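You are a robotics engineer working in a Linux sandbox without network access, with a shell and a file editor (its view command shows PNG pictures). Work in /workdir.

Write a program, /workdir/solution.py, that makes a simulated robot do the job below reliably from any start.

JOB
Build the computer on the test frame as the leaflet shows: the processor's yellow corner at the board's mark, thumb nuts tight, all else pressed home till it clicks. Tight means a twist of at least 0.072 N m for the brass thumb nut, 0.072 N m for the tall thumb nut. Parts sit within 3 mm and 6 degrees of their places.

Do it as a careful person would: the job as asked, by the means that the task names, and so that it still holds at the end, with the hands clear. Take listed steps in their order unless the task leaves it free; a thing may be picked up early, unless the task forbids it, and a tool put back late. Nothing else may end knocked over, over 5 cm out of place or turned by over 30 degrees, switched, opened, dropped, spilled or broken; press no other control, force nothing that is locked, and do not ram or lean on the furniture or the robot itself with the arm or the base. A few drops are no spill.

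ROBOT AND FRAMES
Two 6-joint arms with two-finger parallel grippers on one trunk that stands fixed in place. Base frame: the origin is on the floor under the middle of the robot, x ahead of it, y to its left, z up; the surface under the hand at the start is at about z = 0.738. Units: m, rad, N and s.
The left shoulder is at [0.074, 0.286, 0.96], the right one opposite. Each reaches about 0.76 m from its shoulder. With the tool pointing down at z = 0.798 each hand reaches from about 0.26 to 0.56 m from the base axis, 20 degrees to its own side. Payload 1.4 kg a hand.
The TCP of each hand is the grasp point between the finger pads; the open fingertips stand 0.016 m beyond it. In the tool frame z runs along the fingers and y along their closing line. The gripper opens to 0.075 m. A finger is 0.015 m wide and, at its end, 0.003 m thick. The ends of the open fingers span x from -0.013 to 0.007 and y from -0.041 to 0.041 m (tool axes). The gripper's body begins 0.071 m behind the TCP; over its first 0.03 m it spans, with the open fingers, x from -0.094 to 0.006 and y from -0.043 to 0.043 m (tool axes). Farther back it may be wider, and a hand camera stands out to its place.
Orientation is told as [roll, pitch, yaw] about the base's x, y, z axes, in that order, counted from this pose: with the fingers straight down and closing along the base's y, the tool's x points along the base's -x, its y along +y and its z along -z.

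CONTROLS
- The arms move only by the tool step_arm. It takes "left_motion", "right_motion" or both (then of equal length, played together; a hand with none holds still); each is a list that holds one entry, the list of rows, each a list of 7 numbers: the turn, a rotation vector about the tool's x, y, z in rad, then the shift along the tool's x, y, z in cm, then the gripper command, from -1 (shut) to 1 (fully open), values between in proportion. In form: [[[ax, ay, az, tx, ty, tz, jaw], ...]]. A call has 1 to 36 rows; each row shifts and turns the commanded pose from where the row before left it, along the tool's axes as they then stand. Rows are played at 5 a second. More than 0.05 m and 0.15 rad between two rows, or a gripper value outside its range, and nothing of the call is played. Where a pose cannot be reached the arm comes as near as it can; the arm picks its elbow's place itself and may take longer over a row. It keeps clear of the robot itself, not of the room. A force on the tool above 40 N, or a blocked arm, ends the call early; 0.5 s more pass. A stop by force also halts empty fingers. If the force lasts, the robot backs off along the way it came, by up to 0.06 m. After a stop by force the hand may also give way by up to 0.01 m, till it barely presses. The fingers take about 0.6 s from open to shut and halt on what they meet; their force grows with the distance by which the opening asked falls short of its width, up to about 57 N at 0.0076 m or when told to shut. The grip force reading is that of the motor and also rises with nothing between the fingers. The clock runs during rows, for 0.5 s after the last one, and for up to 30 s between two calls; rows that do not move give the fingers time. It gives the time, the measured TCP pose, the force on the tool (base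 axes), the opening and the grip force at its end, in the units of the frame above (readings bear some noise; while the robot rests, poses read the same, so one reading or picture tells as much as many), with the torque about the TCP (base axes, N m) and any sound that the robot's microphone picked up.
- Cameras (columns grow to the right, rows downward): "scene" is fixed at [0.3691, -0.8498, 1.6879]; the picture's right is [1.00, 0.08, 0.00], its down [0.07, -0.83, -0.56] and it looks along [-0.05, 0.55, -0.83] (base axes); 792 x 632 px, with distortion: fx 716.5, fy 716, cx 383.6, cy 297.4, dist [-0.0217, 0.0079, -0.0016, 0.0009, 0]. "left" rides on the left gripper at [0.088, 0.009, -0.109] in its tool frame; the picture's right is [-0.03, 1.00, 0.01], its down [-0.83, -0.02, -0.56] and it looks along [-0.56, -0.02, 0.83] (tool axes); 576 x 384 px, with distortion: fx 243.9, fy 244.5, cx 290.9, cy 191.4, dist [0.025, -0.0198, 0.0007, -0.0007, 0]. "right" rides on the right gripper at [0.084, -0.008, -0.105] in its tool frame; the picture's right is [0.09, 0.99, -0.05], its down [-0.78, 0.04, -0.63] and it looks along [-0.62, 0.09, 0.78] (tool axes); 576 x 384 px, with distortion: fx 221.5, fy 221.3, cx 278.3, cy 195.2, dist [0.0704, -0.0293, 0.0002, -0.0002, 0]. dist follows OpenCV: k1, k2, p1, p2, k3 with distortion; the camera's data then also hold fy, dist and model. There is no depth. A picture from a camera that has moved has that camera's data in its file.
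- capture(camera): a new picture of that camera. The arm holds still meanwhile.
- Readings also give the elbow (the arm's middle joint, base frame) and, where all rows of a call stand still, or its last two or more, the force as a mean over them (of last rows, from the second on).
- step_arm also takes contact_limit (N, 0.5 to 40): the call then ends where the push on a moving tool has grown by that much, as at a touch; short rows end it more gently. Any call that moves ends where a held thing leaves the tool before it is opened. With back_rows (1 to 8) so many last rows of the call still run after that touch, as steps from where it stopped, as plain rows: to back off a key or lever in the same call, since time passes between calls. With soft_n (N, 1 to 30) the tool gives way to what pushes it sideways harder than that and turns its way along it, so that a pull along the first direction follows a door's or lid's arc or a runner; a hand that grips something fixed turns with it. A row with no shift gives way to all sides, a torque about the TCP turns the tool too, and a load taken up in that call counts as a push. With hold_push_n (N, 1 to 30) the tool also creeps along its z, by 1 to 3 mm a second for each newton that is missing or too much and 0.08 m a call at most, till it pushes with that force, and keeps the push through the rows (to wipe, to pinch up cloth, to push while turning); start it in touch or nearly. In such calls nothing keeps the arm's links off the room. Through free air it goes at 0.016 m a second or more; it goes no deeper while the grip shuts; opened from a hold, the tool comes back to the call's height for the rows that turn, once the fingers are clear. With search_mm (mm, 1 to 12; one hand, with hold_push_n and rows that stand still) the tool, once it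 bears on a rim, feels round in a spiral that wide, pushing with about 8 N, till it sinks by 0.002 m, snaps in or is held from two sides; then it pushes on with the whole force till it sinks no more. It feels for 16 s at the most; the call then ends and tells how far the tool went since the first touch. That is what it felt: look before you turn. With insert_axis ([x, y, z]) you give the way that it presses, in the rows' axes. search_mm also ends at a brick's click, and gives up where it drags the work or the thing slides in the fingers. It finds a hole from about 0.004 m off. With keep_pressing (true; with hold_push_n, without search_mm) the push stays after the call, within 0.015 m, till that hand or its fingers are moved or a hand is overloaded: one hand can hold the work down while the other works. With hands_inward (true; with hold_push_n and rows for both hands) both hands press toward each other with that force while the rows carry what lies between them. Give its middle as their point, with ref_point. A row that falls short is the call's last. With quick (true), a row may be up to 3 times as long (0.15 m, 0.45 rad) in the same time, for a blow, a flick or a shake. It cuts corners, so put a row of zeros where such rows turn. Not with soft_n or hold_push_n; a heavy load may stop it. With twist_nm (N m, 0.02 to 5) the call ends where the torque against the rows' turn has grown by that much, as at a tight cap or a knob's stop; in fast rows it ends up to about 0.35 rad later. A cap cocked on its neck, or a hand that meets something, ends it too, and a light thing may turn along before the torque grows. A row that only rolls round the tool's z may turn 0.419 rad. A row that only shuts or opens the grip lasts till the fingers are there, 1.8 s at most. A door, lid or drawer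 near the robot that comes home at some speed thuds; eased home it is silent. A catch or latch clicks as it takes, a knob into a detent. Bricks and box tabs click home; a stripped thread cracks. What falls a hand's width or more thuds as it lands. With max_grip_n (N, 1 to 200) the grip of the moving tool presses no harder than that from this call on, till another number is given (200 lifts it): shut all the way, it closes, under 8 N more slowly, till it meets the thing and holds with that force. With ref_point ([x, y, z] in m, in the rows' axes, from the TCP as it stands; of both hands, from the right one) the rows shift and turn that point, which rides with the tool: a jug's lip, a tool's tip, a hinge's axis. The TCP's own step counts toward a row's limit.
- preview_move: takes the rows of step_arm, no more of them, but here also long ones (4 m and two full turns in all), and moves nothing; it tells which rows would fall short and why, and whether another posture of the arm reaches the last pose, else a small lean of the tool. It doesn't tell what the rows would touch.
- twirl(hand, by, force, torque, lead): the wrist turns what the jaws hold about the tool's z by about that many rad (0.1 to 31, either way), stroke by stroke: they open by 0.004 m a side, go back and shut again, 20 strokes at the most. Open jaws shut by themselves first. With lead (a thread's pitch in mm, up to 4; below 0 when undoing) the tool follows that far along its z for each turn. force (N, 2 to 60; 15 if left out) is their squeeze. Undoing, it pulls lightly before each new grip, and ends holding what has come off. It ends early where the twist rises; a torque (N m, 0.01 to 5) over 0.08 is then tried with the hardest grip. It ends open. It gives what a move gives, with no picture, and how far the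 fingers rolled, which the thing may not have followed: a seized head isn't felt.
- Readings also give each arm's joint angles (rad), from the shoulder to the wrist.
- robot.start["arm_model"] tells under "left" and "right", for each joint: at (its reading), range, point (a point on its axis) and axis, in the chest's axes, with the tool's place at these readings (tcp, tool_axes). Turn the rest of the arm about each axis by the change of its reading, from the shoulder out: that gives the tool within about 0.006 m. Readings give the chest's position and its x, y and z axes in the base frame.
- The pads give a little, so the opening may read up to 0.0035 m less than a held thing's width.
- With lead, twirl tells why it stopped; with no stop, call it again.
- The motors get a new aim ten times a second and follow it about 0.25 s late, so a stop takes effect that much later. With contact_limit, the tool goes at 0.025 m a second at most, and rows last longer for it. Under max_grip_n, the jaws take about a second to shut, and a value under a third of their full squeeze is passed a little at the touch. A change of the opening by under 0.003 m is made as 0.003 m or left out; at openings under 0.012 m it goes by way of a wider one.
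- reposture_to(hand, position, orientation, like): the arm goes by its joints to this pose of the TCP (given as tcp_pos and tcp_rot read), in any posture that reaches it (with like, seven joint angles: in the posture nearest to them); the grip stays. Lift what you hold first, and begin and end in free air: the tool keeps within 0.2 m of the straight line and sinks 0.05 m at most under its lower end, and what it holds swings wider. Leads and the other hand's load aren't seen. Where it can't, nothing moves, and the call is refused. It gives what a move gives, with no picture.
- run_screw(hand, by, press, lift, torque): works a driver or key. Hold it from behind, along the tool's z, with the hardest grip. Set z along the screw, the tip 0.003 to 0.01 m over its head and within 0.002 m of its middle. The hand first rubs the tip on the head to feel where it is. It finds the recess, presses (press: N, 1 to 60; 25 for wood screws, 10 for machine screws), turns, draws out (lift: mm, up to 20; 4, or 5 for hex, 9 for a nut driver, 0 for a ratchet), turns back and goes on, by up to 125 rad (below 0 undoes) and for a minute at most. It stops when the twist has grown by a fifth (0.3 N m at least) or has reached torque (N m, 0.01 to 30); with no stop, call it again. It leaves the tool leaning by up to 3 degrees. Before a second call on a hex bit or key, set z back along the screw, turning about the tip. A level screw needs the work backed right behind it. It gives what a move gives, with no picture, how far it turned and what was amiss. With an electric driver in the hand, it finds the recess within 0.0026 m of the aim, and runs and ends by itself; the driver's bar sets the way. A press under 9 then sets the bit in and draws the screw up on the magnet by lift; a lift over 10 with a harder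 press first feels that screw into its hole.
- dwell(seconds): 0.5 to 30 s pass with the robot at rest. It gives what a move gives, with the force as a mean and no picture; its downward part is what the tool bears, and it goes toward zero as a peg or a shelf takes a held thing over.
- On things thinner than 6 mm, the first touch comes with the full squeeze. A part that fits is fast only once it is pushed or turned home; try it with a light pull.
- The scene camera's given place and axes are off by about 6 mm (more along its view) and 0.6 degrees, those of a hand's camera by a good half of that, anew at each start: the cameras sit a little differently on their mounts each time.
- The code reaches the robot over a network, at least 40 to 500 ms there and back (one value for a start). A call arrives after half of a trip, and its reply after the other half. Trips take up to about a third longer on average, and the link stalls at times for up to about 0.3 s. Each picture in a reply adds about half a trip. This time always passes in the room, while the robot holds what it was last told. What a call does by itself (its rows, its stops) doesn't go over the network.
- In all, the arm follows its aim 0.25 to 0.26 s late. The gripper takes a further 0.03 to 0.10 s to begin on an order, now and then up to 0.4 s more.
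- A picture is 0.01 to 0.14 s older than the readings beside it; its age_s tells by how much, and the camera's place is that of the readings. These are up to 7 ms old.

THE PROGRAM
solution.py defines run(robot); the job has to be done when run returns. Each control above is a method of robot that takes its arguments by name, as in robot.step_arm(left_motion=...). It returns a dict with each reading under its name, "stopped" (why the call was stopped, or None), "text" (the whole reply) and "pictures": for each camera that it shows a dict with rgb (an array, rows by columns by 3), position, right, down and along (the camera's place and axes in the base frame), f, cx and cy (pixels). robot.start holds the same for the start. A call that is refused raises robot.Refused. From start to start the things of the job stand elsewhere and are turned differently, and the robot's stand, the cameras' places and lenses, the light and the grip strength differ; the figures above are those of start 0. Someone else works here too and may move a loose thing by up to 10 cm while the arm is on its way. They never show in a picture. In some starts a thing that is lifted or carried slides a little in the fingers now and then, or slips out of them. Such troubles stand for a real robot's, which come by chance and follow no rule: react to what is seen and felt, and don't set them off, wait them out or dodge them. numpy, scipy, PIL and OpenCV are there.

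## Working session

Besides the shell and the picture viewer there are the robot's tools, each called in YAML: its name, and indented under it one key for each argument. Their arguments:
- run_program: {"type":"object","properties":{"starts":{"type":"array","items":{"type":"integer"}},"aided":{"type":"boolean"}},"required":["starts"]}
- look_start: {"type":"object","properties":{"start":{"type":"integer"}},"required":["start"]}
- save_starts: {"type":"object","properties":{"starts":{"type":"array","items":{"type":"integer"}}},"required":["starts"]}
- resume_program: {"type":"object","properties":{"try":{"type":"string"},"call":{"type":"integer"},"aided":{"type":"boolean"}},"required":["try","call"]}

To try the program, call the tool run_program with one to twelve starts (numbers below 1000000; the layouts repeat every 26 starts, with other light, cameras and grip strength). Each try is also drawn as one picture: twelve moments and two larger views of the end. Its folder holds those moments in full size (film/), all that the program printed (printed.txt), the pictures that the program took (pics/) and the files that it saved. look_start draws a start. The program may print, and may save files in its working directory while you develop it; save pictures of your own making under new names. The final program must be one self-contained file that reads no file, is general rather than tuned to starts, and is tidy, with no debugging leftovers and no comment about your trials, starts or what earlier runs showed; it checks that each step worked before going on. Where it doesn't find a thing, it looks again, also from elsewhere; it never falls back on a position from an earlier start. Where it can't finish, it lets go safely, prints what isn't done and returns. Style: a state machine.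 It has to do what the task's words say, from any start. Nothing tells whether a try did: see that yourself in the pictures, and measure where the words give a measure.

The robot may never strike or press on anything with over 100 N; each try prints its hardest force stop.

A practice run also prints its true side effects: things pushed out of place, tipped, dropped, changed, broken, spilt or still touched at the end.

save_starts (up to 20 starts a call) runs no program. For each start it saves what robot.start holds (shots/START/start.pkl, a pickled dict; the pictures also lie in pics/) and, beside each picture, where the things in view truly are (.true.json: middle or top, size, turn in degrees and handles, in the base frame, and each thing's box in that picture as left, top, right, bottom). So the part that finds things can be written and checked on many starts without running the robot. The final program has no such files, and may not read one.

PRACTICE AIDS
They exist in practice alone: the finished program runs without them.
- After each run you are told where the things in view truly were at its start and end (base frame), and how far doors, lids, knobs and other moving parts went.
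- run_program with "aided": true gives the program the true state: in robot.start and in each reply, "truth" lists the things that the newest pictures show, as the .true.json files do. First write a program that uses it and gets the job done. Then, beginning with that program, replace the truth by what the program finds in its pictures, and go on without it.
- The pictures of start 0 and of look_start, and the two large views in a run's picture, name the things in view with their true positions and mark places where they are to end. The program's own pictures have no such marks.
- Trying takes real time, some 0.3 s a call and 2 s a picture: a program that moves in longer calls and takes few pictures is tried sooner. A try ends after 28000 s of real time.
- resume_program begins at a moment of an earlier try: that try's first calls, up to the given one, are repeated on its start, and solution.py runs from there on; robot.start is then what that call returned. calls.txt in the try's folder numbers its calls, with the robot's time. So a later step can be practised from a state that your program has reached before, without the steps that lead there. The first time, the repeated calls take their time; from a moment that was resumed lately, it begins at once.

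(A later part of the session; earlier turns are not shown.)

```bash
cd /workdir && cat src/m_machine.py; cat dev/run.py
```

```text
# ---------------------------------------------------------------------------------------------
# The job, as a state machine
# ---------------------------------------------------------------------------------------------

# The leaflet's steps: the part, what it goes on, and where (mm at full size).
STEPS = [(BOARD, FRAME, (0, 0, 25.2)),
         *[(BRASS_NUT, BOARD, (x, y, 1.6)) for x, y in STUDS],
         (PROCESSOR, BOARD, (-5, 12, 4.5)),
         (STORAGE, BOARD, (68.5, 16, 1.8)),
         (SINK, BOARD, (-5, 12, 8.9)),
         *[(TALL_NUT, BOARD, (x, y, 15.4)) for x, y in POSTS],
         (FAN, SINK, (0, 0, 30.3)),
         (GUARD, FAN, (0, 0, 8.6)),
         (MEMORY, BOARD, (0, -36, 1.8)),
         (MEMORY, BOARD, (0, -60, 1.8)),
         (STICK, BOARD, (0, -78, 2.5)),
         (CARD, BOARD, (-73, 2, 1.8))]

# Hand poses for the first look round: bearing outward from the shoulder, distance, lean, side tilt and roll.
SURVEY = [(55, 0.24, -10, 0, 0), (38, 0.40, 8, 0, -20), (20, 0.28, -8, 0, -100), (15, 0.32, -8, -12, -30), (10, 0.40, 12, 10, 20),
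          (-20, 0.28, -8, 0, 100), (-20, 0.25, -10, 12, 25), (-15, 0.40, 10, -10, -20), (-42, 0.40, 8, 0, 15), (-45, 0.33, -5, 0, 0)]
PATIENCE = 10


def look_over_table(world):
    views = []
    for arm in world.arms:
        park(world, world.other(arm))
        arm.jaws, outward = 0.06, np.sign(SHOULDER[arm.hand][1])
        for bearing, distance, lean, side, roll in SURVEY:
            travel(world, arm, shift(SHOULDER[arm.hand]) @ turn(2, outward * bearing * DEG) @ shift((distance, 0, -0.01))
                   @ turn(1, -lean * DEG) @ turn(0, side * DEG) @ turn(2, roll * DEG) @ DOWN)
            views.append(world.look(arm))
    return views


class State(enum.Enum):
    SURVEY = "survey"
    CHOOSE = "choose"
    FIND = "find"
    PLAN = "plan"
    TAKE = "take"
    SET_DOWN = "set_down"
    HAND_OVER = "hand_over"
    INSERT = "insert"
    PRESS = "press"
    TIGHTEN = "tighten"
    CHECK = "check"
    RECOVER = "recover"
    FINISH = "finish"
    DONE = "done"


class Builder:
    """Each state is a method that does its work and returns the next state."""

    def __init__(self, robot):
        self.world = World(robot, KIT)
        self.seats = [Seat(self.world, *step) for step in STEPS]
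        self.seat, self.thing, self.leg, self.arm = self.seats[0], None, None, None

    def step(self, state):
        if self.seat and self.seat.setbacks > PATIENCE:
            state = State.FINISH
        try:
            return getattr(self, state.value)()
        except Setback as setback:
            print(f"{state.value}: {setback}")
            self.seat.setbacks += 0.3 if isinstance(setback, Moved) else 1
            if state in (State.TAKE, State.INSERT, State.HAND_OVER) and not isinstance(setback, Moved):
                self.thing.failures[self.leg.arm.hand, self.leg.grasp] += 1
            return State.PLAN if isinstance(setback, Moved) else State.RECOVER

    def survey(self):
        """Look over the whole table for all that is missing."""
        world, again = self.world, self.world.chart is not None
        views = look_over_table(world)
        for view in views:
            world.see_fingers(view)
        discover(world, views, world.things[:7], again)
        discover(world, views, world.of_kind(TRAY))
        world.chart = Chart(world, views)
        close = [view for tray in world.of_kind(TRAY) if tray.parent and not again for view in look_round(world, tray.middle, 0.19, 3)]
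        for kinds in ([MEMORY], [STICK]):
            discover(world, close or views, world.of_kind(*kinds), again)
        for kinds in ([PROCESSOR], [BRASS_NUT, TALL_NUT]):
            discover(world, views, world.of_kind(*kinds), again)
        world.chart = Chart(world, views + close)
        return State.CHOOSE

    def choose(self):
        """Take up the next step, with the nearest part that is free for it."""
        self.seat = seat = next((seat for seat in self.seats if not seat.done), None)
        if not seat:
            return State.FINISH
        free = [thing for thing in self.world.of_kind(seat.kind) if all(other.part is not thing for other in self.seats)]
        if not seat.base.found:
            self.thing = seat.marks()[0]
            return State.FIND
        if seat.part:
            self.thing = seat.part
            return State.CHECK
        self.thing = min(free, key=lambda thing: (not thing.found, not isinstance(thing.parent, Arm), thing.hint is None and not thing.found,
                                                  thing.found and norm(thing.middle - seat.T[:3, 3])))
        if self.thing.parent is self.world.table and seat.kind in NUTS:
            self.thing.lose()
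        return State.PLAN if self.thing.found else State.FIND

    def find(self):
        """Look closely round the place where a part was last seen."""
        world, thing, views = self.world, self.thing, []
        for distance in (0.16, 0.23) if thing.hint is not None else ():
            place = np.r_[apply(thing.hint, thing.shape.middle[None])[0, :2], world.level + 0.015]
            views += look_round(world, place, distance + thing.shape.radius, 2, views)
            discover(world, views, [thing], strayed=True)
            if thing.found:
                return State.PLAN if thing.kind is self.seat.kind else State.CHOOSE
        self.seat.setbacks += 3
        return State.SURVEY

    def plan(self):
        level_roll(self.thing)
        self.seat.way = UPRIGHT
        self.leg = Route(self.world, self.thing, self.seat.T).first_leg()
        if not self.leg:
            return State.FINISH
        return self.onward() if self.thing.parent is self.leg.arm else State.TAKE

    def onward(self):
        if self.leg.station is not None:
            return State.SET_DOWN
        return State.HAND_OVER if self.leg.taker else State.INSERT

    def take(self):
        take(self.world, self.thing, self.leg)
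        return self.onward()

    def set_down(self):
        set_down(self.world, self.thing, self.leg.station)
        return State.PLAN

    def hand_over(self):
        hand_over(self.world, self.thing, self.leg)
        return State.PLAN

    def insert(self):
        world, thing, seat, arm = self.world, self.thing, self.seat, self.leg.arm
        seat.way, arm.heard, self.arm = self.leg.way, "", arm
        insert(world, thing, seat)
        seat.fast = thing.kind not in NUTS
        if thing.kind.clicks:
            arm.grip(0)
            seat.fast = press(arm, arm.T, seat.T[:3, 3])
        seat.part = thing
        let_go(world, thing, seat.base)
        return State.CHECK

    def check(self):
        """See that the part is on its seat, and go on to make it fast if it is not yet."""
        world, thing, seat = self.world, self.thing, self.seat
        if not sits(world, thing, seat, self.arm, 0 if seat.fast else 0.6 * thing.kind.mouth):
            if not (seat.fast and thing.kind.clicks and norm((thing.T - seat.T)[:3, 3]) < 4 * MM):
                seat.part = None
                raise Setback(f"the {thing.kind.name} does not sit on its seat")
        if not seat.fast:
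            return State.TIGHTEN if thing.kind in NUTS else State.PRESS
        thing.attach(seat.base, seat.placed(), spread((0.1, 0.1, 0.3), 0.3))
        if thing.kind is BOARD:
            thing.attach(world.table)
            seat.base.attach(thing)
        seat.done = True
        return State.CHOOSE

    def press(self):
        self.seat.fast = press_with_fingertips(self.world, self.thing)
        self.seat.setbacks += 2
        return State.CHECK

    def tighten(self):
        stroke = stroke_for(self.world, self.thing, self.seat)
        trace('stroke', stroke[0].hand, stroke[1].lean / DEG, np.ptp(stroke[2]) / DEG)  #DBG
        self.arm = stroke[0]
        tighten(self.world, self.thing, self.seat, *stroke)
        self.seat.fast = True
        return State.CHECK

    def recover(self):
        """Get the hands clear, and see what has become of the work and of the part."""
        world, thing, work = self.world, self.thing, self.seat.marks()[0]
        for arm in sorted(world.arms, key=lambda arm: bool(world.held_by(arm))):
            withdraw(world, arm)
        if not thing:
            return State.SURVEY
        if work.found and inspect(world, observe(world, work.middle, 0.26), work) is False:
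            work.lose()
        if isinstance(thing.parent, Arm):
            thing.pose.loosen(thing.freedom())
            if not holding(thing.parent, thing) or not inspect(world, thing.parent, thing):
                discard(world, thing)
        elif thing.found and thing.kind is self.seat.kind and thing is not self.seat.part:
            thing.lose()
            return State.FIND if work.found else State.CHOOSE
        return State.CHOOSE

    def finish(self):
        return State.DONE


def run(robot):
    builder, state = Builder(robot), State.SURVEY
    while state is not State.DONE:
        state = builder.step(state)
"""runs the state machine with logs, overlays and checkpoints"""
import sys; sys.path[:0]=['/workdir/dev','/workdir/tools']
from h import *
import glob
class Proxy:
    def __init__(s,r,n=0): s.r=r; s.n=n; s.start=r.start; s.Refused=r.Refused; s.clock=r.start['clock']; s.truth=[]; s.peak=0
    def __getattr__(s,k):
        def f(**kw):
            s.n+=1; rep=getattr(s.r,k)(**kw); s.clock=rep.get('clock',s.clock)
            if k=='capture': s.truth=rep.get('truth',[])
            else:
                x=[l[:200] for l in rep['text'].split('\n') if l and not l.startswith(('left_','right_','clock','chest','left joints','right joints','stops so far'))]
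                if x: print('   !!',s.n,x)
            return rep
        return f
def trace(*a): print('  ',*[x.round(1) if isinstance(x,np.ndarray) else '%.1f'%x if isinstance(x,float) else x for x in a],flush=True)
core.trace=trace; P=None
real_look,real_track=World.look,World.track
def look(w,arm):
    v=real_look(w,arm); v.n=P.n; return v
def track(w,v,t,*a,**k):
    r=real_track(w,v,t,*a,**k)
    v.log=getattr(v,'log',[])+[f'{t.kind.name[:5]}'+(' -' if r is None else f'{"" if r else " NO"} q{w.last[0].quality*100:.0f} s{w.last[1]:.0f}')]; w.view=v; return r
real_inspect=core.inspect
def logged(w,arm,things):
    v=w.view; print(f'     #{v.n}',arm.hand[0],'; '.join(v.log),flush=True)
    cv2.imwrite(f'o{v.n:03d}.jpg',draw(w,v,[t for t in things if t.found]))
def inspect(w,arm,*things):
    r=real_inspect(w,arm,*things); logged(w,arm,things); return r
core.logged=logged; core.SQ=[45]
World.look,World.track,core.inspect=look,track,inspect
real_take=Arm.take
def take_(a,rep):
    real_take(a,rep)
    if hasattr(a,'command') and P: c=joints_for(a.hand,a.command)[0]; i=lambda v:' '.join('%d'%x for x in (v*1e3).round()); print(P.n,a.hand[0],'q',i(a.q),'| lag',i(c-a.q),'| bias',i(a.bias),'| op %.1f F'%(a.opening*1e3),*rep[a.hand+'_force'],file=open('moves.txt','a'))
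Arm.take=take_
class Pk(pickle.Pickler):
    def persistent_id(s,o):
        if isinstance(o,Kind): return ('k',o.name)
        if isinstance(o,Grasp): return next(('g',k.name,k.grasps.index(o)) for k in KIT if o in k.grasps)
        if isinstance(o,Proxy): return ('r',)
        if isinstance(o,(View,Fit)): return ('n',)
class Un(pickle.Unpickler):
    def persistent_load(s,p):
        if p[0]=='r': return P
        if p[0]=='n': return None
        k=next(k for k in KIT if k.name==p[1]); return k if p[0]=='k' else k.grasps[p[2]]
DEFAULTS=dict(hint=None,stopped=False)
def restore(path): return Un(open(path,'rb')).load()
def drive(robot,hook=None,verbose=True):
    global P
    P=Proxy(robot); t0=time.time()
    if robot.start['clock']>1:
        c=robot.start['clock']; q=robot.start['left_joint angles']+robot.start['right_joint angles']; best=None
        for f in glob.glob('/workdir/runs/*/ck.txt'):
            for l in open(f):
                n,ck,*qq=map(float,l.split()); d=abs(np.array(qq)-q).max()*100+abs(ck-c)*.02
                if best is None or d<best[0]: best=d,f.replace('ck.txt',f'ck{int(n)}.pkl'),int(n)
        print('resume',best); b,state=restore(best[1]); P.n=best[2]
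        for o in b.world.things+b.world.arms+b.seats+[b]:
            for k,v in DEFAULTS.items(): o.__dict__.setdefault(k,v)
    else: b,state=Builder(P),State.SURVEY
    try:
        while state is not State.DONE:
            for a in b.world.arms: a.reply={k:v for k,v in a.reply.items() if k!='pictures'}
            if not os.path.exists(f'ck{P.n}.pkl') and (robot.start['clock']<=1 or P.n>best[2]):
                Pk(open(f'ck{P.n}.pkl','wb')).dump((b,state))
                print(P.n,P.clock,*np.concatenate([np.insert(a.q*JOINT_SIGNS[a.hand]+JOINT_ZEROS,2,0) for a in b.world.arms]).round(4),file=open('ck.txt','a'))
            if hook: state=hook(b,state) or state
            if state is State.DONE: break
            print(f'@{P.n} t{P.clock:.0f} real{time.time()-t0:.0f} {state.name}',b.thing.kind.name if b.thing and state is not State.CHOOSE else '',getattr(b.thing,'note','') if state is State.TAKE else '',flush=True)
            was=state; state=b.step(state)
            if was is State.FIND and b.thing.parent: print('   found',(b.thing.middle*1e3).round(),'up',b.thing.T[2,:3].round(1),'w%.2f c%.0f'%(b.thing.weight,b.thing.certainty))
            if was is State.SURVEY: print('   scale %.3f'%b.world.size,'missing',[t.kind.name for t in b.world.things if not t.parent])
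    except Exception: traceback.print_exc(file=sys.stdout)
    print(f'END @{P.n} t{P.clock:.0f} real{time.time()-t0:.0f}','\n'*2500)
```

```bash
cd /workdir && cat src/g_arm.py src/e_kinematics.py
```

```text
# ---------------------------------------------------------------------------------------------
# One arm: where it truly is, and how to move it against its friction
# ---------------------------------------------------------------------------------------------

FULL_OPENING = 0.075
ROW_SHIFT, ROW_TURN, ROWS_PER_CALL = 0.045, 0.135, 36
JOINT_SIGNS = {"left": np.array([-1, 1, 1, 1, 1, 1]), "right": np.array([1, 1, 1, 1, -1, -1])}
JOINT_ZEROS = np.array([0, 0, 1, 1, 1, 0]) * np.pi / 2
POSE_NOISE = (1.3, 0.16)  # of the tool's turn (rad) and place (m), for each radian of noise in the joint angles
GREY_PATCH = np.array([(6, y, z) for y in range(-30, 31, 2) for z in range(-85, -74, 2)]) * MM


class Setback(Exception):
    """A step did not work out and has to be tried again."""


def camera_pose(picture):
    u, _, v = np.linalg.svd(np.c_[picture["right"], picture["down"], picture["along"]])
    return pose(u @ v, picture["position"])


class Arm:
    """q holds the angles that the motors read. All poses passed in or out are true ones."""

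    UNFORESEEN = np.array([1.6, 0.7, 0.8, 1.1, 1.0, 0.8]) * 1e-3

    def __init__(self, robot, hand, belief, trunk):
        self.robot, self.hand, self.trunk = robot, hand, trunk
        self.base = UnknownPose(belief, inverse(trunk.T) @ shift(SHOULDER[hand]), spread((0.3, 0.3, 0.05), 2))
        self.mount = UnknownPose(belief, np.eye(4), spread(0.4, 4.0))
        self.offsets = Unknown(belief, np.zeros(6), [0.015, 0.015, 0.015, 0.035, 0.035, 0.035])
        self.sag = Unknown(belief, np.array([0, 0.8, 0.8, 5, 3, 0]) * 1e-3, np.array([0, 0.4, 0.5, 2, 3, 0]) * 1e-3)
        self.lash = Unknown(belief, np.array([2.8, 1.2, 0.1, 0.3, 0.8, 0.8]) * 1e-3, 0.5e-3)
        self.unforeseen = Unknown(belief, np.zeros(6), self.UNFORESEEN)
        self.side, self.bias, self.effort, self.band_gain = np.zeros(6), np.zeros(6), np.zeros(6), np.ones(6)
        self.q, self.heard, self.jaws, self.squeeze = None, "", FULL_OPENING, 200
        self.take(robot.start)
        self.command, self.stopped = self.read_pose(), False
        picture = self.capture()
        self.mount.T = inverse(self.command) @ camera_pose(picture)
        view = View(picture, 1, None)
        grey = view.rgb[view.cells(view.project(apply(inverse(self.mount.T), GREY_PATCH)))].mean(0)
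        self.tint = (grey / grey.mean()) ** 0.9
        self.wood = View(picture, self.tint, None).wood

    def read_pose(self):
        axes = Rotation.from_euler("xyz", self.reply[self.hand + "_tcp_rot"]).as_matrix()
        return pose(axes, self.reply[self.hand + "_tcp_pos"]) @ DOWN

    def take(self, reply):
        """Note a reply. Its coarse joint angles are refined by its tool pose."""
        self.reply, self.opening = reply, reply[self.hand + "_opening"]
        self.heard += reply["text"]
        q = (np.delete(reply[self.hand + "_joint angles"], 2) - JOINT_ZEROS) * JOINT_SIGNS[self.hand]
        J, miss = jacobian(self.hand, q), to_twist(inverse(tool_pose(self.hand, q)) @ self.read_pose())
        q = q + J.T @ np.linalg.solve(J @ J.T + np.diag(np.repeat(POSE_NOISE, 3) ** 2), miss)
        if self.q is not None:
            moved = q - self.q
            self.side = np.clip(self.side + moved / 0.004, -1, 1)
            self.fade(np.exp(-abs(moved) / np.array([0.02, 0.15, 0.15, 0.15, 0.15, 0.15]) - 0.05))
        self.q = q

    def fade(self, kept):
        """Keep only these shares of the errors that belong to one posture."""
        self.unforeseen.value *= kept
        self.unforeseen.derive(kept[:, None] * self.unforeseen.J)
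        self.unforeseen.loosen(np.diag((1 - kept ** 2) * self.UNFORESEEN ** 2))

    def capture(self):
        return self.robot.capture(camera=self.hand)["pictures"][self.hand]

    def errors(self, q, side):
        """True angles less read ones."""
        load = gravity_torques(self.hand, q) - self.effort
        return self.offsets.value + self.sag.value * load - self.lash.value * side + self.unforeseen.value

    def footing(self):
        return self.trunk.placed() @ self.base.placed() @ shift(-SHOULDER[self.hand])

    def placed(self):
        true = self.q + self.errors(self.q, self.side)
        J = (self.offsets.J + (gravity_torques(self.hand, self.q) - self.effort)[:, None] * self.sag.J
             - self.side[:, None] * self.lash.J + self.unforeseen.J)
        return self.footing() @ Placed(tool_pose(self.hand, true), jacobian(self.hand, true) @ J)

    @property
    def T(self):
        return self.pose_at(self.q + self.errors(self.q, self.side))

    def camera(self):
        return self.placed() @ self.mount.placed()

    def pose_at(self, angles):
        return self.footing().T @ tool_pose(self.hand, angles)

    def angles(self, T):
        return joints_for(self.hand, inverse(self.footing().T) @ T)[0]

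    def room(self, T):
        """The room (rad) that is left to the arm's limits at pose(s) T."""
        q, room = joints_for(self.hand, inverse(self.footing().T) @ T)
        q = q - self.offsets.value
        return np.minimum(room, np.minimum(q - LOWEST, HIGHEST - q).min(-1))

    def nearest(self, T):
        """Pose(s) as close to T as the arm's limits allow."""
        return self.pose_at(np.clip(self.angles(T), LOWEST + self.offsets.value + 0.02, HIGHEST + self.offsets.value - 0.02))

    def band(self, q):
        """How far the command has to lead a joint to keep it sliding."""
        load = abs(gravity_torques(self.hand, q) - self.effort)
        return self.band_gain * (np.array([3.8, 2, 1, 6.5, 7, 6.5]) + np.array([0, 1.1, 1, 1, 1, 0]) * load) * 1e-3

    def send(self, commands, quick=False):
        """Play rows that take the commanded pose through these joint angles."""
        aims, last = [], joints_for(self.hand, self.command)[0]
        for q in commands:
            for count in itertools.count(1):
                poses = tool_pose(self.hand, np.linspace(last, q, count + 1))
                steps = to_twist(inverse(poses[:-1]) @ poses[1:])
                if norm(steps[:, :3]).max() < ROW_TURN * (3 if quick else 1) and norm(steps[:, 3:]).max() < ROW_SHIFT:
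                    break
            aims += list(poses[1:])
            last = q
        for first in range(0, len(aims), ROWS_PER_CALL):
            rows = []
            for aim in aims[first:first + ROWS_PER_CALL]:
                step = to_twist(inverse(self.command) @ aim)
                step = np.r_[step[:3].round(3), step[3:].round(4)]
                self.command = self.command @ from_twist(step)
                rows.append([*step[:3].tolist(), *(step[3:] * 100).tolist(), 2 * self.jaws / FULL_OPENING - 1])
            self.take(self.robot.step_arm(**{self.hand + "_motion": [rows]}, max_grip_n=self.squeeze, quick=quick))
            if self.reply["stopped"] or "out of reach" in self.reply["text"]:
                why = self.reply["stopped"] or "out of reach"
                self.command, self.effort, self.stopped = tool_pose(self.hand, self.q), np.zeros(6), True
                raise Setback(f"the {self.hand} arm was stopped: {why}")

    def resync(self):
        """Make sure of the commanded pose after the robot has moved it by itself."""
        here = tool_pose(self.hand, self.q)
        self.take(self.robot.reposture_to(
            hand=self.hand, position=here[:3, 3].tolist(),
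            orientation=Rotation.from_matrix((here @ DOWN)[:3, :3]).as_euler("xyz").tolist(),
            like=np.insert(self.q * JOINT_SIGNS[self.hand] + JOINT_ZEROS, 2, 0).tolist()))
        self.command, self.stopped = here, False

    def follow(self, poses, free=True, quick=False):
        """Go through poses, one a row. In free air, learn from what is left of the way."""
        self.effort = np.zeros(6)
        last, side = self.q + self.errors(self.q, self.side), self.side
        strain = np.clip((joints_for(self.hand, self.command)[0] - self.q - self.bias) / self.band(self.q), -1, 1)
        commands, travel = [], np.zeros(6)
        for true in self.angles(np.array(poses)):
            step, last = true - last, true
            travel = np.where(step * travel < 0, 0, travel) + step
            strain, side = (np.clip(state + step / 0.0015, -1, 1) for state in (strain, side))
            q = true - self.errors(true, side)
            commands.append(np.clip(q + self.bias + self.band(q) * strain, LOWEST + 0.005, HIGHEST - 0.005))
        self.send(commands, quick)
        if free:
            miss = np.clip(q - self.q, -0.02, 0.02) * (abs(strain) > 0.99)
            self.bias += 0.3 * miss
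            lagging = np.clip(miss * strain / self.band(q), -1, 1) * (abs(travel) > 0.01)
            self.band_gain = np.clip(self.band_gain + 0.08 * lagging, 0.5, 1.8)

    def line(self, T, step=0.015, free=True):
        self.follow(straight(self.T, T, step), free)

    def settle(self, T, aside, above, tries=6):
        """Correct until the tool rests at T, within so many millimetres."""
        for _ in range(tries):
            here = self.T
            miss = (here[:3, 3] - T[:3, 3]) / (aside, aside, above)
            if norm(miss) < MM and norm(to_twist(inverse(here) @ T)[:3]) < 0.012:
                return
            self.follow([T])

    def exert(self, poses, forces, point):
        """Go through poses, one a row, while pushing with these forces at a point."""
        commands = []
        for T, force in zip(poses, forces):
            true = self.angles(T)
            wrench = np.array([np.cross(point - T[:3, 3], force), force]) @ T[:3, :3]
            self.effort = jacobian(self.hand, true).T @ wrench.ravel()
            command = true - self.errors(true, self.side) + self.bias + self.effort / STIFFNESS
            commands.append(np.clip(command, LOWEST + 0.005, HIGHEST - 0.005))
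        self.send(commands)

    def grip(self, opening, squeeze=200):
        self.jaws, self.squeeze = float(np.clip(opening, 0, FULL_OPENING)), squeeze
        self.send([joints_for(self.hand, self.command)[0]])


# ---------------------------------------------------------------------------------------------
# Arm kinematics
# ---------------------------------------------------------------------------------------------

SHOULDER = {"left": np.array([0.06, 0.3, 0.96]), "right": np.array([0.06, -0.3, 0.96])}
LINKS = [(0, 0, 0), (0.02, 0, 0), (0, 0, 0.264), (0.245, 0, 0.06), (0, 0, -0.074), (0, 0, 0)]
AXES = [2, 1, 1, 1, 0, 2]
DOWN = turn(1, np.pi)
WRIST_TO_TOOL = shift((-0.044, 0, -0.1663)) @ DOWN
LOWEST = np.array([-2.58, -1.536, -1.536, -3.107, -1.536, -2.059])
HIGHEST = np.array([2.58, 2.059, 1.483, -0.035, 1.536, 2.059])
STIFFNESS = np.array([80.0, 80.0, 80.0, 10.0, 10.0, 10.0])
LINK_MASSES = [(1, 1.47, (0, 0, 0.13)), (2, 0.98, (0.12, 0, 0.055)), (3, 0.47, (0, 0, -0.05)),
               (4, 0.4, (0, 0, 0)), (5, 0.75, (0, 0, -0.07))]


def link_poses(hand, q):
    """Poses of the six links and of the tool."""
    poses = [shift(SHOULDER[hand])]
    for k in range(6):
        poses.append(poses[-1] @ shift(LINKS[k]) @ turn(AXES[k], q[..., k]))
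    return poses[1:] + [poses[-1] @ WRIST_TO_TOOL]


def tool_pose(hand, q):
    return link_poses(hand, q)[-1]


def joints_for(hand, T):
    """Joint angles for tool pose(s), and the room (rad) left to the nearest limit."""
    wrist = T @ inverse(WRIST_TO_TOOL)
    x, y, z = np.moveaxis(wrist[..., :3, 3] - SHOULDER[hand], -1, 0)
    swing = np.arctan2(y, x)
    M = turn(2, -swing) @ wrist
    pitch = np.arctan2(M[..., 0, 2], M[..., 2, 2])
    out, up = np.hypot(x, y) - 0.02 + 0.074 * np.sin(pitch), z + 0.074 * np.cos(pitch)
    upper, fore = 0.264, np.hypot(0.245, 0.06)
    cosine = (out ** 2 + up ** 2 - upper ** 2 - fore ** 2) / (2 * upper * fore)
    bend = np.arccos(np.clip(cosine, -1, 1))
    lift = np.arctan2(out, up) - np.arctan2(fore * np.sin(bend), upper + fore * np.cos(bend))
    elbow = bend - np.arctan2(0.245, 0.06)
    q = np.stack([swing, lift, elbow, pitch - lift - elbow, np.arcsin(np.clip(-M[..., 1, 2], -1, 1)),
                  np.arctan2(M[..., 1, 0], M[..., 1, 1])], -1)
    stretch = bend - 0.15 - np.maximum(cosine - 1, 0)
    return q, np.minimum(np.minimum(q - LOWEST, HIGHEST - q).min(-1), stretch)


def jacobian(hand, q):
    """Twist of the tool, in its own axes, for a turn of each joint."""
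    poses = link_poses(hand, q)
    return np.stack([adjoint(inverse(poses[6]) @ poses[k])[:, AXES[k]] for k in range(6)], 1)


def gravity_torques(hand, q):
    poses = link_poses(hand, q)
    torques = np.zeros(6)
    for link, mass, middle in LINK_MASSES:
        place = poses[link][:3] @ (*middle, 1)
        for k in range(1, link + 1):
            lever, axis = place - poses[k][:3, 3], poses[k][:3, AXES[k]]
            torques[k] += 9.81 * mass * (lever[0] * axis[1] - lever[1] * axis[0])
    return torques
```

```bash
cd /workdir && cat src/c_parts.py
```

```text
# ---------------------------------------------------------------------------------------------
# The kit: how each part looks (mm at full size, standing as it is built in) and how it is held
# ---------------------------------------------------------------------------------------------

CORNERS = [(-1, -1), (1, -1), (1, 1), (-1, 1)]
STUDS = [(-78, -78), (78, -78), (78, 78), (-78, 56)]
POSTS = [(-50, 12), (40, 12)]


def frame_solids():
    solids = [box(105, 99.5, (8.1, 13.2), "slate"), box(45, (89.2, 97.3), film(13.2), "yellow")]
    for (x, y), (a, b) in zip(STUDS, CORNERS):
        solids += [rod(x, y, 3.6, (13.2, 25.2), "brass"), rod(x, y, (1.5, 1.1), (25.2, 35.5), "steel", 6),
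                   rod(90 * a, 85 * b, 9, (0, 8.1), "black", 8)]
    return solids


def board_solids():
    solids = [box(85, 85, (0, 1.6), "green"),
              box(44.8, (63.5, 85), (1.6, 31.2), "mirror"), box(44.8, (63.5, 85), film(31.2), "steel"),
              box(about(-5, 23.4), about(12, 23.4), (1.6, 4.5), "white"),
              box(about(-5, 17), about(12, 17), film(4.5), "gold"),
              prism([(-37, -20), (-28, -20), (-37, -11)], film(1.6), "yellow"),
              box(about(68.5, 2.8), about(16, 15), (1.6, 6.3), "white"),
              box(about(-73, 3.7), about(2, 23.2), (1.6, 8.4), "white"),
              box(about(-73, 1), about(2, 20.5), film(8.4), "black"),
              box(7.8, about(-78, 4), (1.6, 13.3), "mirror"), box(7.8, about(-78, 4), film(13.3), "steel"),
              box(6.3, about(-78, 2.5), film(13.3, 2), "mirror")]
    solids += [box(68.3, about(y, 3.8), (1.6, 8.3), "black") for y in (-36, -60)]
    solids += [rod(-4.3 + 10.55 * k, 52.1, 2.6, (1.6, 7.5), "steel", 8) for k in range(-3, 4)]
    for x, y in POSTS:
        solids += [rod(x, y, 4, (1.6, 12.5), "black"), rod(x, y, 1.5, (12.5, 24.5), "steel", 6)]
    for a, b in CORNERS:
        solids += [box((-5 + a * 13.1, -5 + a * 23.4), (12 + b * 20.6, 12 + b * 23.4), (4.5, 7.1), "white"),
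                   box((-5 + a * 20.6, -5 + a * 23.4), (12 + b * 13.1, 12 + b * 20.6), (4.5, 7.1), "white")]
    return solids


def nut_solids(length, material):
    return [rod(0, 0, 5.8, (0, 1.7), material), rod(0, 0, 4.15, (1.7, length - 11), material),
            rod(0, 0, 6.5, (length - 11, length), material), rod(0, 0, 1.7, (-0.02, length + 0.02), "shade", 8)]


def processor_solids():
    return [box(20, 20, (0, 1.6), "green"), box(16.85, 16.85, (1.6, 4.3), "mirror"),
            box(16.85, 16.85, film(4.3), "steel"),
            prism([(-15.8, -15.8), (-7, -15.8), (-15.8, -7)], film(4.3, 2), "yellow")]


def storage_solids():
    solids = [box(6.35, 16.6, (0, 4.8), "black"), box(11, 30, (4.8, 6.5), "green"), box(11, 28, (6.5, 8.3), "copper")]
    return solids + [box(about(5 * k, 1), 28, (8.3, 14.5), "copper") for k in range(-2, 3)]


def sink_solids():
    solids = [box(19, 19, (0, 7), "steel"), box(30.3, 30, (7, 30.3), "mirror"), box(30.3, 30, film(30.3), "fins")]
    solids += [rod(25 * a, 25 * b, (1.6, 1), (30.3, 36), "steel", 6) for a, b in CORNERS]
    for a in (-1, 1):
        solids += [box((19 * a, 53 * a), 7.8, (4.8, 6.4), "steel"), rod(45 * a, 0, 2.1, film(6.4), "shade", 8)]
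    return solids


def fan_solids():
    return [box(30, 30, (0, 14), "black"), rod(0, 0, 27, film(14), "blades", 16), rod(0, 0, 11, film(14, 2), "orange")]


def guard_solids():
    solids = [box(30, 30, (5.4, 10), "white"), box(26.5, 26.5, film(10), "shade"),
              box(1, 26.5, film(10, 10), "white"), box(26.5, 1, film(10, 10), "white")]
    for k, radius in enumerate((26, 20, 13.5, 7)):
        solids += [rod(0, 0, radius + 1, film(10, 2 * k + 2), "white", 20),
                   rod(0, 0, radius - 1, film(10, 2 * k + 3), "shade", 20)]
    for a, b in CORNERS:
        solids += [box((20.5 * a, 26.5 * a), (20.5 * b, 26.5 * b), film(10, 10), "white"),
                   rod(25 * a, 25 * b, (0.9, 1.5), (0, 5.4), "white", 6)]
    return solids


def memory_solids():
    return [box(66.7, 0.6, (0, 29.6), "green"), box(64, 3.45, (7, 31.5), "red"),
            box((-65, 7), 0.62, (0.3, 3.5), "gold"), box((10, 65), 0.62, (0.3, 3.5), "gold"),
            box((-58, -19.5), (-3.47, -3.45), (10, 26.5), "white")]


def card_solids():
    solids = [box(0.7, 34, (7.1, 46.2), "blue"), box(3.85, (-16, 6.4), (20.2, 42), "black"),
              box(5.9, (17.3, 34.9), (14.2, 30.1), "steel")]
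    for start, end in ((-20, -10.2), (-7.8, 20)):
        solids += [box(0.7, (start, end), (0, 7.1), "blue"), box(0.72, (start + 1, end - 1), (0.6, 4.1), "gold")]
    return solids


def stick_solids():
    return [box(6, 2.25, (0, 11), "steel"), box(8.05, 3.85, (11, 43), "yellow")]


def tray_solids():
    return [box(78, 49.3, (0, 3.5), "grey"), box(70.5, about(39.7, 4.5), (3.5, 9), "grey"),
            box(70.5, about(6.7, 4.5), (3.5, 9), "grey"), box(about(-34, 25), about(-31.3, 4), (3.5, 9), "grey"),
            box(about(42.5, 8.5), about(-31.3, 5.2), (3.5, 12.3), "grey")]


def carrier_solids():
    return [rod(0, 0, 28, (0, 2.6), "black"), rod(0, 0, 16, (2.6, 11.1), "black")]


def finger_solids(opening):
    rings = [(14, -4.4, 6.6, 0, 2.5), (0, -16, 7.3, -0.1, 4.6), (-14, -28, 7.3, 0.6, 7.2), (-43, -70, 6.6, 4, 20)]
    solids = []
    for side in (-1, 1):
        corners = [[(x, side * (opening / MM / 2 + y), z) for x, y in ((x0, y0), (x1, y0), (x1, y1), (x0, y1))]
                   for z, x0, x1, y0, y1 in rings]
        solids += [Solid(a, b, "finger") for a, b in zip(corners, corners[1:])]
    return solids


def palm_solids(opening):
    """Roughly, what else of a hand may hide things."""
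    half = opening / MM / 2
    roots = [box((-90, 8), (side * (half - 1), side * (half + 28)), (-75, -39), "finger") for side in (-1, 1)]
    return roots + [box((-98, 8), 46, (-210, -58), "finger")]


class Grasp:
    """The jaws close on a point of the part. bite is where that point lies in the tool's axes: toward the corner
    of the fingertips that is lowest as the part is taken, standing or lying."""

    def __init__(self, point, closing, width, depth, lean, cost, lying):
        self.point, self.width, self.lean, self.cost = np.array(point) * MM, width * MM, lean, cost
        tipping = lean - lying * np.copysign(np.pi / 2, lean)
        self.bite = np.array([np.clip(2.7 * tipping, -1, 1) * (depth - 3) / 2 * (depth >= TIP) - 0.5, 0, depth]) * MM
        self.hand = closing @ turn(1, np.pi - lean) @ shift(-self.bite)

    def tool(self, scale):
        return shift(self.point * scale) @ self.hand


def pinch(points, closings, width, depth, leans=range(-60, 61, 10), cost=0.0, lying=False):
    """Grasps from either side. A lean above zero lowers the camera; the first point is the best."""
    return [Grasp(point, closing @ side, width, depth, lean * DEG, cost + norm(np.subtract(point, points[0])) / 25, lying)
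            for point in points for closing in closings for side in yaws(2) for lean in leans]


UPRIGHT, OVERTURNED = np.eye(4), turn(0, np.pi)
ON_X_FACES = [turn(1, -np.pi / 2), turn(1, np.pi / 2)]
ON_Y_FACES = [turn(0, -np.pi / 2), turn(0, np.pi / 2)]
ALONG_X, ALONG_Y, ALONG_Z = [turn(2, np.pi / 2)], [np.eye(4)], [turn(0, np.pi / 2)]
ACROSS_Z = [turn(2, np.pi / 2) @ turn(0, np.pi / 2)]
DEEP, MIDWAY, TIP, VERY_TIP, END = 4, 10, 12, 14, 16
ALL_ROUND, FINE = range(-140, 141, 10), range(-55, 56, 5)


class Kind:
    """A sort of part.

    turns: in how many ways round it fits its seat. lookalikes: turns about its middle that hardly change its
    outline. rests: how it is laid out; tumbles: how else it may lie after a fall; stable: the numbers of those
    of both in which it may be set down. perch: how high its holder keeps it (mm); wobble: how far it may tilt
    as it lies (degrees). squeeze: grip force (N). mouth: how far above its seat it meets its guides (mm).
    handed: whether it may pass from hand to hand.
    """

    def __init__(self, name, solids, grasps=(), turns=1, lookalikes=(), rests=(UPRIGHT,), tumbles=(), stable=(0,),
                 perch=0.0, wobble=0.5, squeeze=30, mouth=0.0, clicks=True, handed=False):
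        self.name, self.shape, self.grasps, self.stable = name, Shape(solids), list(grasps), stable
        self.turns, self.rests, self.usual_rests = yaws(turns), np.array([*rests, *tumbles]), len(rests)
        self.lookalikes = shift(self.shape.middle) @ np.array([UPRIGHT, *lookalikes]) @ shift(-self.shape.middle)
        self.perch, self.wobble, self.squeeze, self.mouth = perch * MM, wobble, squeeze, mouth * MM
        self.clicks, self.handed = clicks, handed
        self.presses = pinch([(0, 0, self.shape.high[2] / MM)], yaws(24)[:12], 0, END, range(-30, 61, 10))


def nut_kind(name, length, material):
    head = [(0, 0, length - 5.5)]
    grasps = (pinch(head, ALONG_Y, 12.8, MIDWAY, range(-30, 31, 10)) + pinch(head, ALONG_Y, 12.8, TIP, range(-135, 136, 5), 0.2, True)
              + pinch([(0, 0, length / 2)], ALONG_Z, length, TIP, [0], 0.6))
    return Kind(name, nut_solids(length, material), grasps, turns=24, lookalikes=[OVERTURNED],
                rests=[ON_X_FACES[0], UPRIGHT], tumbles=[OVERTURNED], stable=(0, 1), wobble=1.5, squeeze=20, mouth=9,
                clicks=False)


FRAME = Kind("test frame", frame_solids(), lookalikes=yaws(4)[1:], wobble=0.05)
BOARD = Kind("mainboard", board_solids(),
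             pinch([(x, 74.2, 21) for x in (0, -30, 30)], ALONG_Y, 21.5, DEEP)
             + pinch([(x, -36, 6) for x in (0, -30, 30, -55, 55)], ALONG_Y, 7.6, TIP, cost=1.5)
             + [grasp for x, y in POSTS for grasp in pinch([(x, y, 8.5)], yaws(16)[:8], 8, MIDWAY, cost=2)],
             wobble=0.05, squeeze=57, mouth=10.3, clicks=False)
BRASS_NUT = nut_kind("brass thumb nut", 20, "brass")
TALL_NUT = nut_kind("tall thumb nut", 36, "black")
PROCESSOR = Kind("processor", processor_solids(), pinch([(x, 0, 1.4) for x in (0, -8, 8)], ALONG_Y, 40, VERY_TIP)
                 + pinch([(0, y, 1.4) for y in (0, -8, 8)], ALONG_X, 40, VERY_TIP),
                 lookalikes=yaws(4)[1:], perch=11.2, squeeze=15, mouth=2.6, clicks=False)
STORAGE = Kind("storage module", storage_solids(), pinch([(0, y, 10.5) for y in (0, -20, 20)], ALONG_X, 22, MIDWAY)
               + pinch([(0, 0, 10)], ALONG_Y, 60, MIDWAY, cost=0.5), turns=2, mouth=4.5)
SINK = Kind("heat sink", sink_solids(), pinch([(0, 0, 22)], ALONG_X + ALONG_Y, 60.4, DEEP)
            + [grasp for way in yaws(4)[:2] for x in (-22, 22)
               for grasp in pinch(apply(way, [(x, 0, 23)]), [way], 60.4, MIDWAY, FINE, 1)],
            turns=2, squeeze=40, mouth=10.8, clicks=False)
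FAN = Kind("cooling fan", fan_solids(), pinch([(x, 0, 8.5) for x in (0, -12, 12, -24, 24)], ALONG_Y, 60, MIDWAY, FINE),
           turns=4, mouth=5.7)
GUARD = Kind("fan guard", guard_solids(), pinch([(x, 0, 8) for x in (0, -12, 12, -24, 24)], ALONG_Y, 60, TIP, FINE),
             turns=4, squeeze=20, mouth=5.4)
MEMORY = Kind("memory module", memory_solids(), pinch([(x, 0, 23) for x in (0, -25, 25)], ALONG_Y, 6.9, DEEP)
              + pinch([(x, 0, 25) for x in (0, -45, 45, -58, 58)], ALONG_Y, 6.9, MIDWAY, range(-65, 66, 10), 0.2)
              + [grasp for x in (-48, 48) for grasp in pinch([(x, 0, 15.7)], ACROSS_Z, 31.5, VERY_TIP, ALL_ROUND, 3, True)],
              lookalikes=yaws(2)[1:], tumbles=ON_Y_FACES, stable=(), perch=3.5, squeeze=40, mouth=6.5, handed=True)
STICK = Kind("boot stick", stick_solids(), pinch([(0, 0, 33)], ALONG_Y, 7.7, DEEP) + pinch([(0, 0, 33)], ALONG_X, 16.1, DEEP)
             + pinch([(0, 0, z) for z in (37, 14)], ALONG_X, 16.1, VERY_TIP, ALL_ROUND, 0.5, True),
             turns=2, tumbles=ON_Y_FACES[:1], stable=(0, 1), perch=3.5, mouth=10, handed=True)
CARD = Kind("network card", card_solids(), pinch([(0, -4, 34)], ALONG_X, 7.7, DEEP) + pinch([(0, -5, 36)], ALONG_X, 7.7, MIDWAY, cost=0.2)
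            + [grasp for x in (-4, 4) for grasp in pinch([(x, 26.1, 22.1)], ALONG_Y + ALONG_Z, 16.8, VERY_TIP, ALL_ROUND, 1, True)],
            lookalikes=[turn(1, np.pi)], rests=ON_X_FACES, stable=(0, 1), wobble=5, mouth=6.5, handed=True)
TRAY = Kind("slotted stand", tray_solids(), lookalikes=yaws(2)[1:], wobble=0.05)
CARRIER = Kind("chip carrier", carrier_solids())
NUTS = (BRASS_NUT, TALL_NUT)
KIT = [FRAME, BOARD, GUARD, CARD, FAN, STORAGE, SINK, TRAY, MEMORY, MEMORY, STICK, PROCESSOR, CARRIER,
       *[BRASS_NUT] * 4, *[TALL_NUT] * 2]
```

```bash
cd /workdir && cat src/h_world.py src/f_estimate.py
```

```text
# ---------------------------------------------------------------------------------------------
# What is known of the things on the table, kept up to date from the hands' pictures
# ---------------------------------------------------------------------------------------------

class Thing:
    """A part whose pose is kept against its parent: the table, an arm or another thing. No parent: not found."""

    def __init__(self, world, kind):
        self.world, self.kind = world, kind
        self.parent = self.grasp = self.hint = None
        self.pose = UnknownPose(world.belief, np.eye(4), 0.0)
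        self.evidence, self.looks, self.failures = np.zeros(len(kind.lookalikes)), 0, collections.Counter()

    def placed(self):
        return self.parent.placed() @ self.pose.placed()

    @property
    def T(self):
        return self.parent.T @ self.pose.T

    @property
    def found(self):
        return self.parent.found if isinstance(self.parent, Thing) else self.parent is not None

    @property
    def shape(self):
        return self.kind.shape.scaled(self.world.size)

    @property
    def middle(self):
        return apply(self.T, self.shape.middle[None])[0]

    @property
    def lookalikes(self):
        return pose(self.kind.lookalikes[:, :3, :3], self.kind.lookalikes[:, :3, 3] * self.world.size)

    @property
    def certainty(self):
        """How strong the evidence is that the part lies this way round."""
        return -self.evidence[1:].max(initial=-np.inf)

    def attach(self, parent, placed=None, covariance=0.0):
        self.pose.assign(parent.placed().inverse() @ (placed or self.placed()), covariance)
        self.parent = parent

    def lose(self):
        """Forget the pose, but for a hint of where to look."""
        self.hint, self.parent = self.T, None

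    def relabel(self, turned):
        """Give the part other axes of its own, without moving it."""
        self.pose.assign(self.pose.placed() @ turned, 0.0)

    def play(self, axes, degrees, millimetres):
        return play(self.T, axes, degrees, millimetres)

    def freedom(self):
        """How the part may have moved unnoticed: sliding between the fingers, or on what it lies on."""
        if isinstance(self.parent, Arm):
            return self.play(self.parent.T @ shift((0, 0, 0.01)), (1.5, 8, 1.5), (3, 0.4, 3))
        return self.play(shift(self.middle), (0.5, 0.5, 5), (4, 4, 0.5))


class World:
    def __init__(self, robot, kinds):
        self.belief = Belief()
        trunk = UnknownPose(self.belief, shift((0, 0, 0.9)), spread((0.7, 1, 0), 0))
        self.arms = [Arm(robot, hand, self.belief, trunk) for hand in SHOULDER]
        self.scale = Unknown(self.belief, [0.97], 0.04)
        self.table = UnknownPose(self.belief, shift((0, 0, 0.74)), spread(0, (0, 0, 8)))
        self.things = [Thing(self, kind) for kind in kinds]
        self.chart = None

    @property
    def size(self):
        return self.scale.value[0]

    @property
    def level(self):
        return self.table.T[2, 3]

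    def sized(self, place):
        """A shift given in mm at full size."""
        offset = np.array(place) * MM
        return Placed(shift(offset * self.size), np.outer(np.r_[0, 0, 0, offset], self.scale.J))

    def known(self, but=()):
        return [thing for thing in self.things if thing.found and thing not in but]

    def of_kind(self, *kinds):
        return [thing for thing in self.things if thing.kind in kinds]

    def held_by(self, arm):
        return next((thing for thing in self.things if thing.parent is arm), None)

    def other(self, arm):
        return self.arms[arm is self.arms[0]]

    def bodies(self, view, but=()):
        """Shapes and poses, in the camera's axes, of all that may show in a view."""
        eye = inverse(view.arm.T @ view.arm.mount.T)
        hands = [(shape, eye @ arm.T) for arm, shape in view.hands]
        return hands + [(thing.shape, eye @ thing.T) for thing in self.known(but)]

    def look(self, arm):
        """A new picture, with the arms as they stand now."""
        view = View(arm.capture(), arm.tint, arm.wood)
        arm.wood = view.wood
        view.hands = [(copy.copy(one), Shape(finger_solids(one.opening) + palm_solids(one.opening))) for one in (arm, self.other(arm))]
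        view.arm = view.hands[0][0]
        return view

    def seen_from(self, view, placed):
        """A pose in the camera's axes. A kit that is larger than believed looks nearer."""
        seen = view.arm.camera().inverse() @ placed
        seen.J[3:] -= np.outer(seen.T[:3, 3] @ seen.T[:3, :3] / self.size, self.scale.J)
        return seen

    def reading(self, seen, fit):
        """A fit as a measurement for the filter."""
        damping = np.linalg.inv(self.belief.covariance(seen.J) + spread(2, 3)) * 0.1
        miss = to_twist(inverse(seen.T) @ fit.pose) + np.linalg.solve(fit.information + damping, fit.gradient)
        return seen.J, miss, fit.information / 4

    def learn(self, J, miss, information):
        self.belief.update(J, miss, information / max(1, self.belief.surprise(J, miss, information) / 14) ** 2)

    def see_fingers(self, view):
        """The fingers in a picture tell where the camera sits on the hand."""
        seen = view.arm.mount.placed().inverse()
        fit = Fit(view, Shape(finger_solids(view.arm.opening)), seen.T, self.belief.covariance(seen.J) + spread(0.3, 1),
                  [(Shape(palm_solids(view.arm.opening)), seen.T)], (12, 6, 3, 2))
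        self.last = fit, 0, 0  #DBG
        if fit.quality > 0.55:
            J, miss, information = self.reading(seen, fit)
            self.learn(J, miss, blunted(information, play(np.eye(4), shift((0, 0, 0.012)), 1.2, 0.4)))

    def tell_apart(self, view, thing, fit, doubt, others):
        """Add to the evidence on which way round a thing lies, and return the fit for the likeliest way."""
        fits = [fit] + [Fit(view, thing.shape, fit.pose @ turned, doubt, others, (5, 3, 2)) for turned in thing.lookalikes[1:]]
        thing.evidence += lookalike_evidence(view, thing.shape, [one.pose for one in fits], others)
        thing.evidence += [one.quality * min(fit.length, 150) for one in fits]
        best = thing.evidence.argmax()
        thing.relabel(thing.lookalikes[best])
        thing.evidence = np.roll(thing.evidence, -best) - thing.evidence[best]
        return fits[best]

    def track(self, view, thing):
        """Refine a thing's pose. True: it is there; False: it is not; None: the view does not show its place."""
        held, freedom = isinstance(thing.parent, Arm), thing.freedom()
        seen, shape, others = self.seen_from(view, thing.placed()), thing.shape, self.bodies(view, [thing])
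        doubt = 2 * self.belief.covariance(seen.J) + spread(0.3, 0.5)
        fit = search(view, shape, seen.T, doubt, others)
        if fit.length < 15:
            return None
        if fit.quality < 0.55 or self.belief.surprise(*self.reading(seen, fit)) > 12:
            moved = search(view, shape, fit.pose, doubt + freedom, others)
            fit = moved if moved.quality > fit.quality + (0.1 if held else 0.02) else fit
        self.last = fit, self.belief.surprise(*self.reading(seen, fit)), self.reading(seen, fit)[1]  #DBG
        if fit.quality < 0.4:
            return False
        if not held and thing.certainty < 400:
            fit = self.tell_apart(view, thing, fit, doubt + 0.1 * freedom, others)
        J, miss, information = self.reading(self.seen_from(view, thing.placed()), fit)
        for share in (0.03, 0.2, 1, 4):
            if fit.quality > 0.5 and self.belief.surprise(J, miss, information) > 14:
                thing.pose.loosen(share * freedom)
                thing.looks = 0
        thing.looks = thing.looks + 1 if held else 1
        self.learn(J, miss, information / thing.looks ** 2)
        return True


# ---------------------------------------------------------------------------------------------
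# One Kalman filter for all that is uncertain: the arms' errors, the cameras and the things
# ---------------------------------------------------------------------------------------------

def spread(degrees, millimetres):
    """Covariance of a twist."""
    return np.diag(np.r_[np.broadcast_to(degrees, 3) * DEG, np.broadcast_to(millimetres, 3) * MM] ** 2)


def play(T, axes, degrees, millimetres):
    """Covariance, in T's own axes, of a twist that has these spreads in other axes."""
    A = adjoint(inverse(T) @ axes)
    return A @ spread(degrees, millimetres) @ A.T


class Placed:
    """A pose T together with J, the twist that it makes for a change of the filter's unknowns."""

    def __init__(self, T, J):
        self.T, self.J = T, J

    def __matmul__(self, other):
        if not isinstance(other, Placed):
            other = Placed(other, 0)
        return Placed(self.T @ other.T, adjoint(inverse(other.T)) @ self.J + other.J)

    def inverse(self):
        return Placed(inverse(self.T), -adjoint(self.T) @ self.J)


class Unknown:
    """Some numbers that the filter estimates."""

    def __init__(self, belief, value, sigma):
        self.belief, self.value = belief, np.array(value, float)
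        self.rows = slice(belief.used, belief.used + len(value))
        self.J = np.eye(belief.SIZE)[self.rows]
        belief.used += len(value)
        belief.unknowns.append(self)
        self.loosen(np.diag(np.broadcast_to(sigma, len(value))) ** 2)

    def correct(self, change):
        self.value = self.value + change

    def loosen(self, covariance):
        self.belief.P[self.rows, self.rows] += covariance

    def derive(self, J):
        """From now on these numbers' errors are J times the errors of the present unknowns."""
        P = self.belief.P
        P[self.rows] = J @ P
        P[:, self.rows] = P @ J.T


class UnknownPose(Unknown):
    def __init__(self, belief, T, covariance):
        super().__init__(belief, np.zeros(6), 0.0)
        self.T = T
        self.loosen(covariance)

    def correct(self, change):
        self.T = self.T @ from_twist(change)

    def placed(self):
        return Placed(self.T, self.J)

    def assign(self, placed, covariance):
        self.T = placed.T
        self.derive(placed.J)
        self.loosen(covariance)


class Belief:
    SIZE = 200

    def __init__(self):
        self.P = np.zeros((self.SIZE, self.SIZE))
        self.unknowns, self.used = [], 0

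    def certain(self, T):
        return Placed(T, np.zeros((6, self.SIZE)))

    def covariance(self, J):
        return J @ self.P @ J.T

    def surprise(self, J, miss, information):
        """Squared distance, in spreads, of a measurement from what was expected."""
        return miss @ np.linalg.solve(np.eye(len(J)) + information @ self.covariance(J), information @ miss)

    def update(self, J, miss, information):
        gain = self.P @ J.T @ np.linalg.solve(np.eye(len(J)) + information @ self.covariance(J), information)
        self.P -= gain @ (J @ self.P)
        self.P = (self.P + self.P.T) / 2
        self.correct(gain @ miss)

    def correct(self, change):
        for unknown in self.unknowns:
            unknown.correct(change[unknown.rows])

    def adjust(self, measure):
        """Weigh all that measure() yields together, so that the odd wrong one loses out. Returns the doubt left."""
        moved = np.zeros(self.SIZE)
        for tolerance in np.geomspace(5000, 20, 7):
            H, g = np.zeros_like(self.P), np.zeros(self.SIZE)
            for J, miss, information in measure():
                weighted = J.T @ information / (1 + miss @ information @ miss / tolerance) ** 2
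                H, g = H + weighted @ J, g + weighted @ (miss + J @ moved)
            left = np.linalg.solve(np.eye(self.SIZE) + self.P @ H, self.P)
            self.correct(left @ g - moved)
            moved = left @ g
        return (left + left.T) / 2


def blunted(information, covariance):
    """The information that is left when a measurement has this further error."""
    return np.linalg.solve(np.eye(6) + information @ covariance, information)
```

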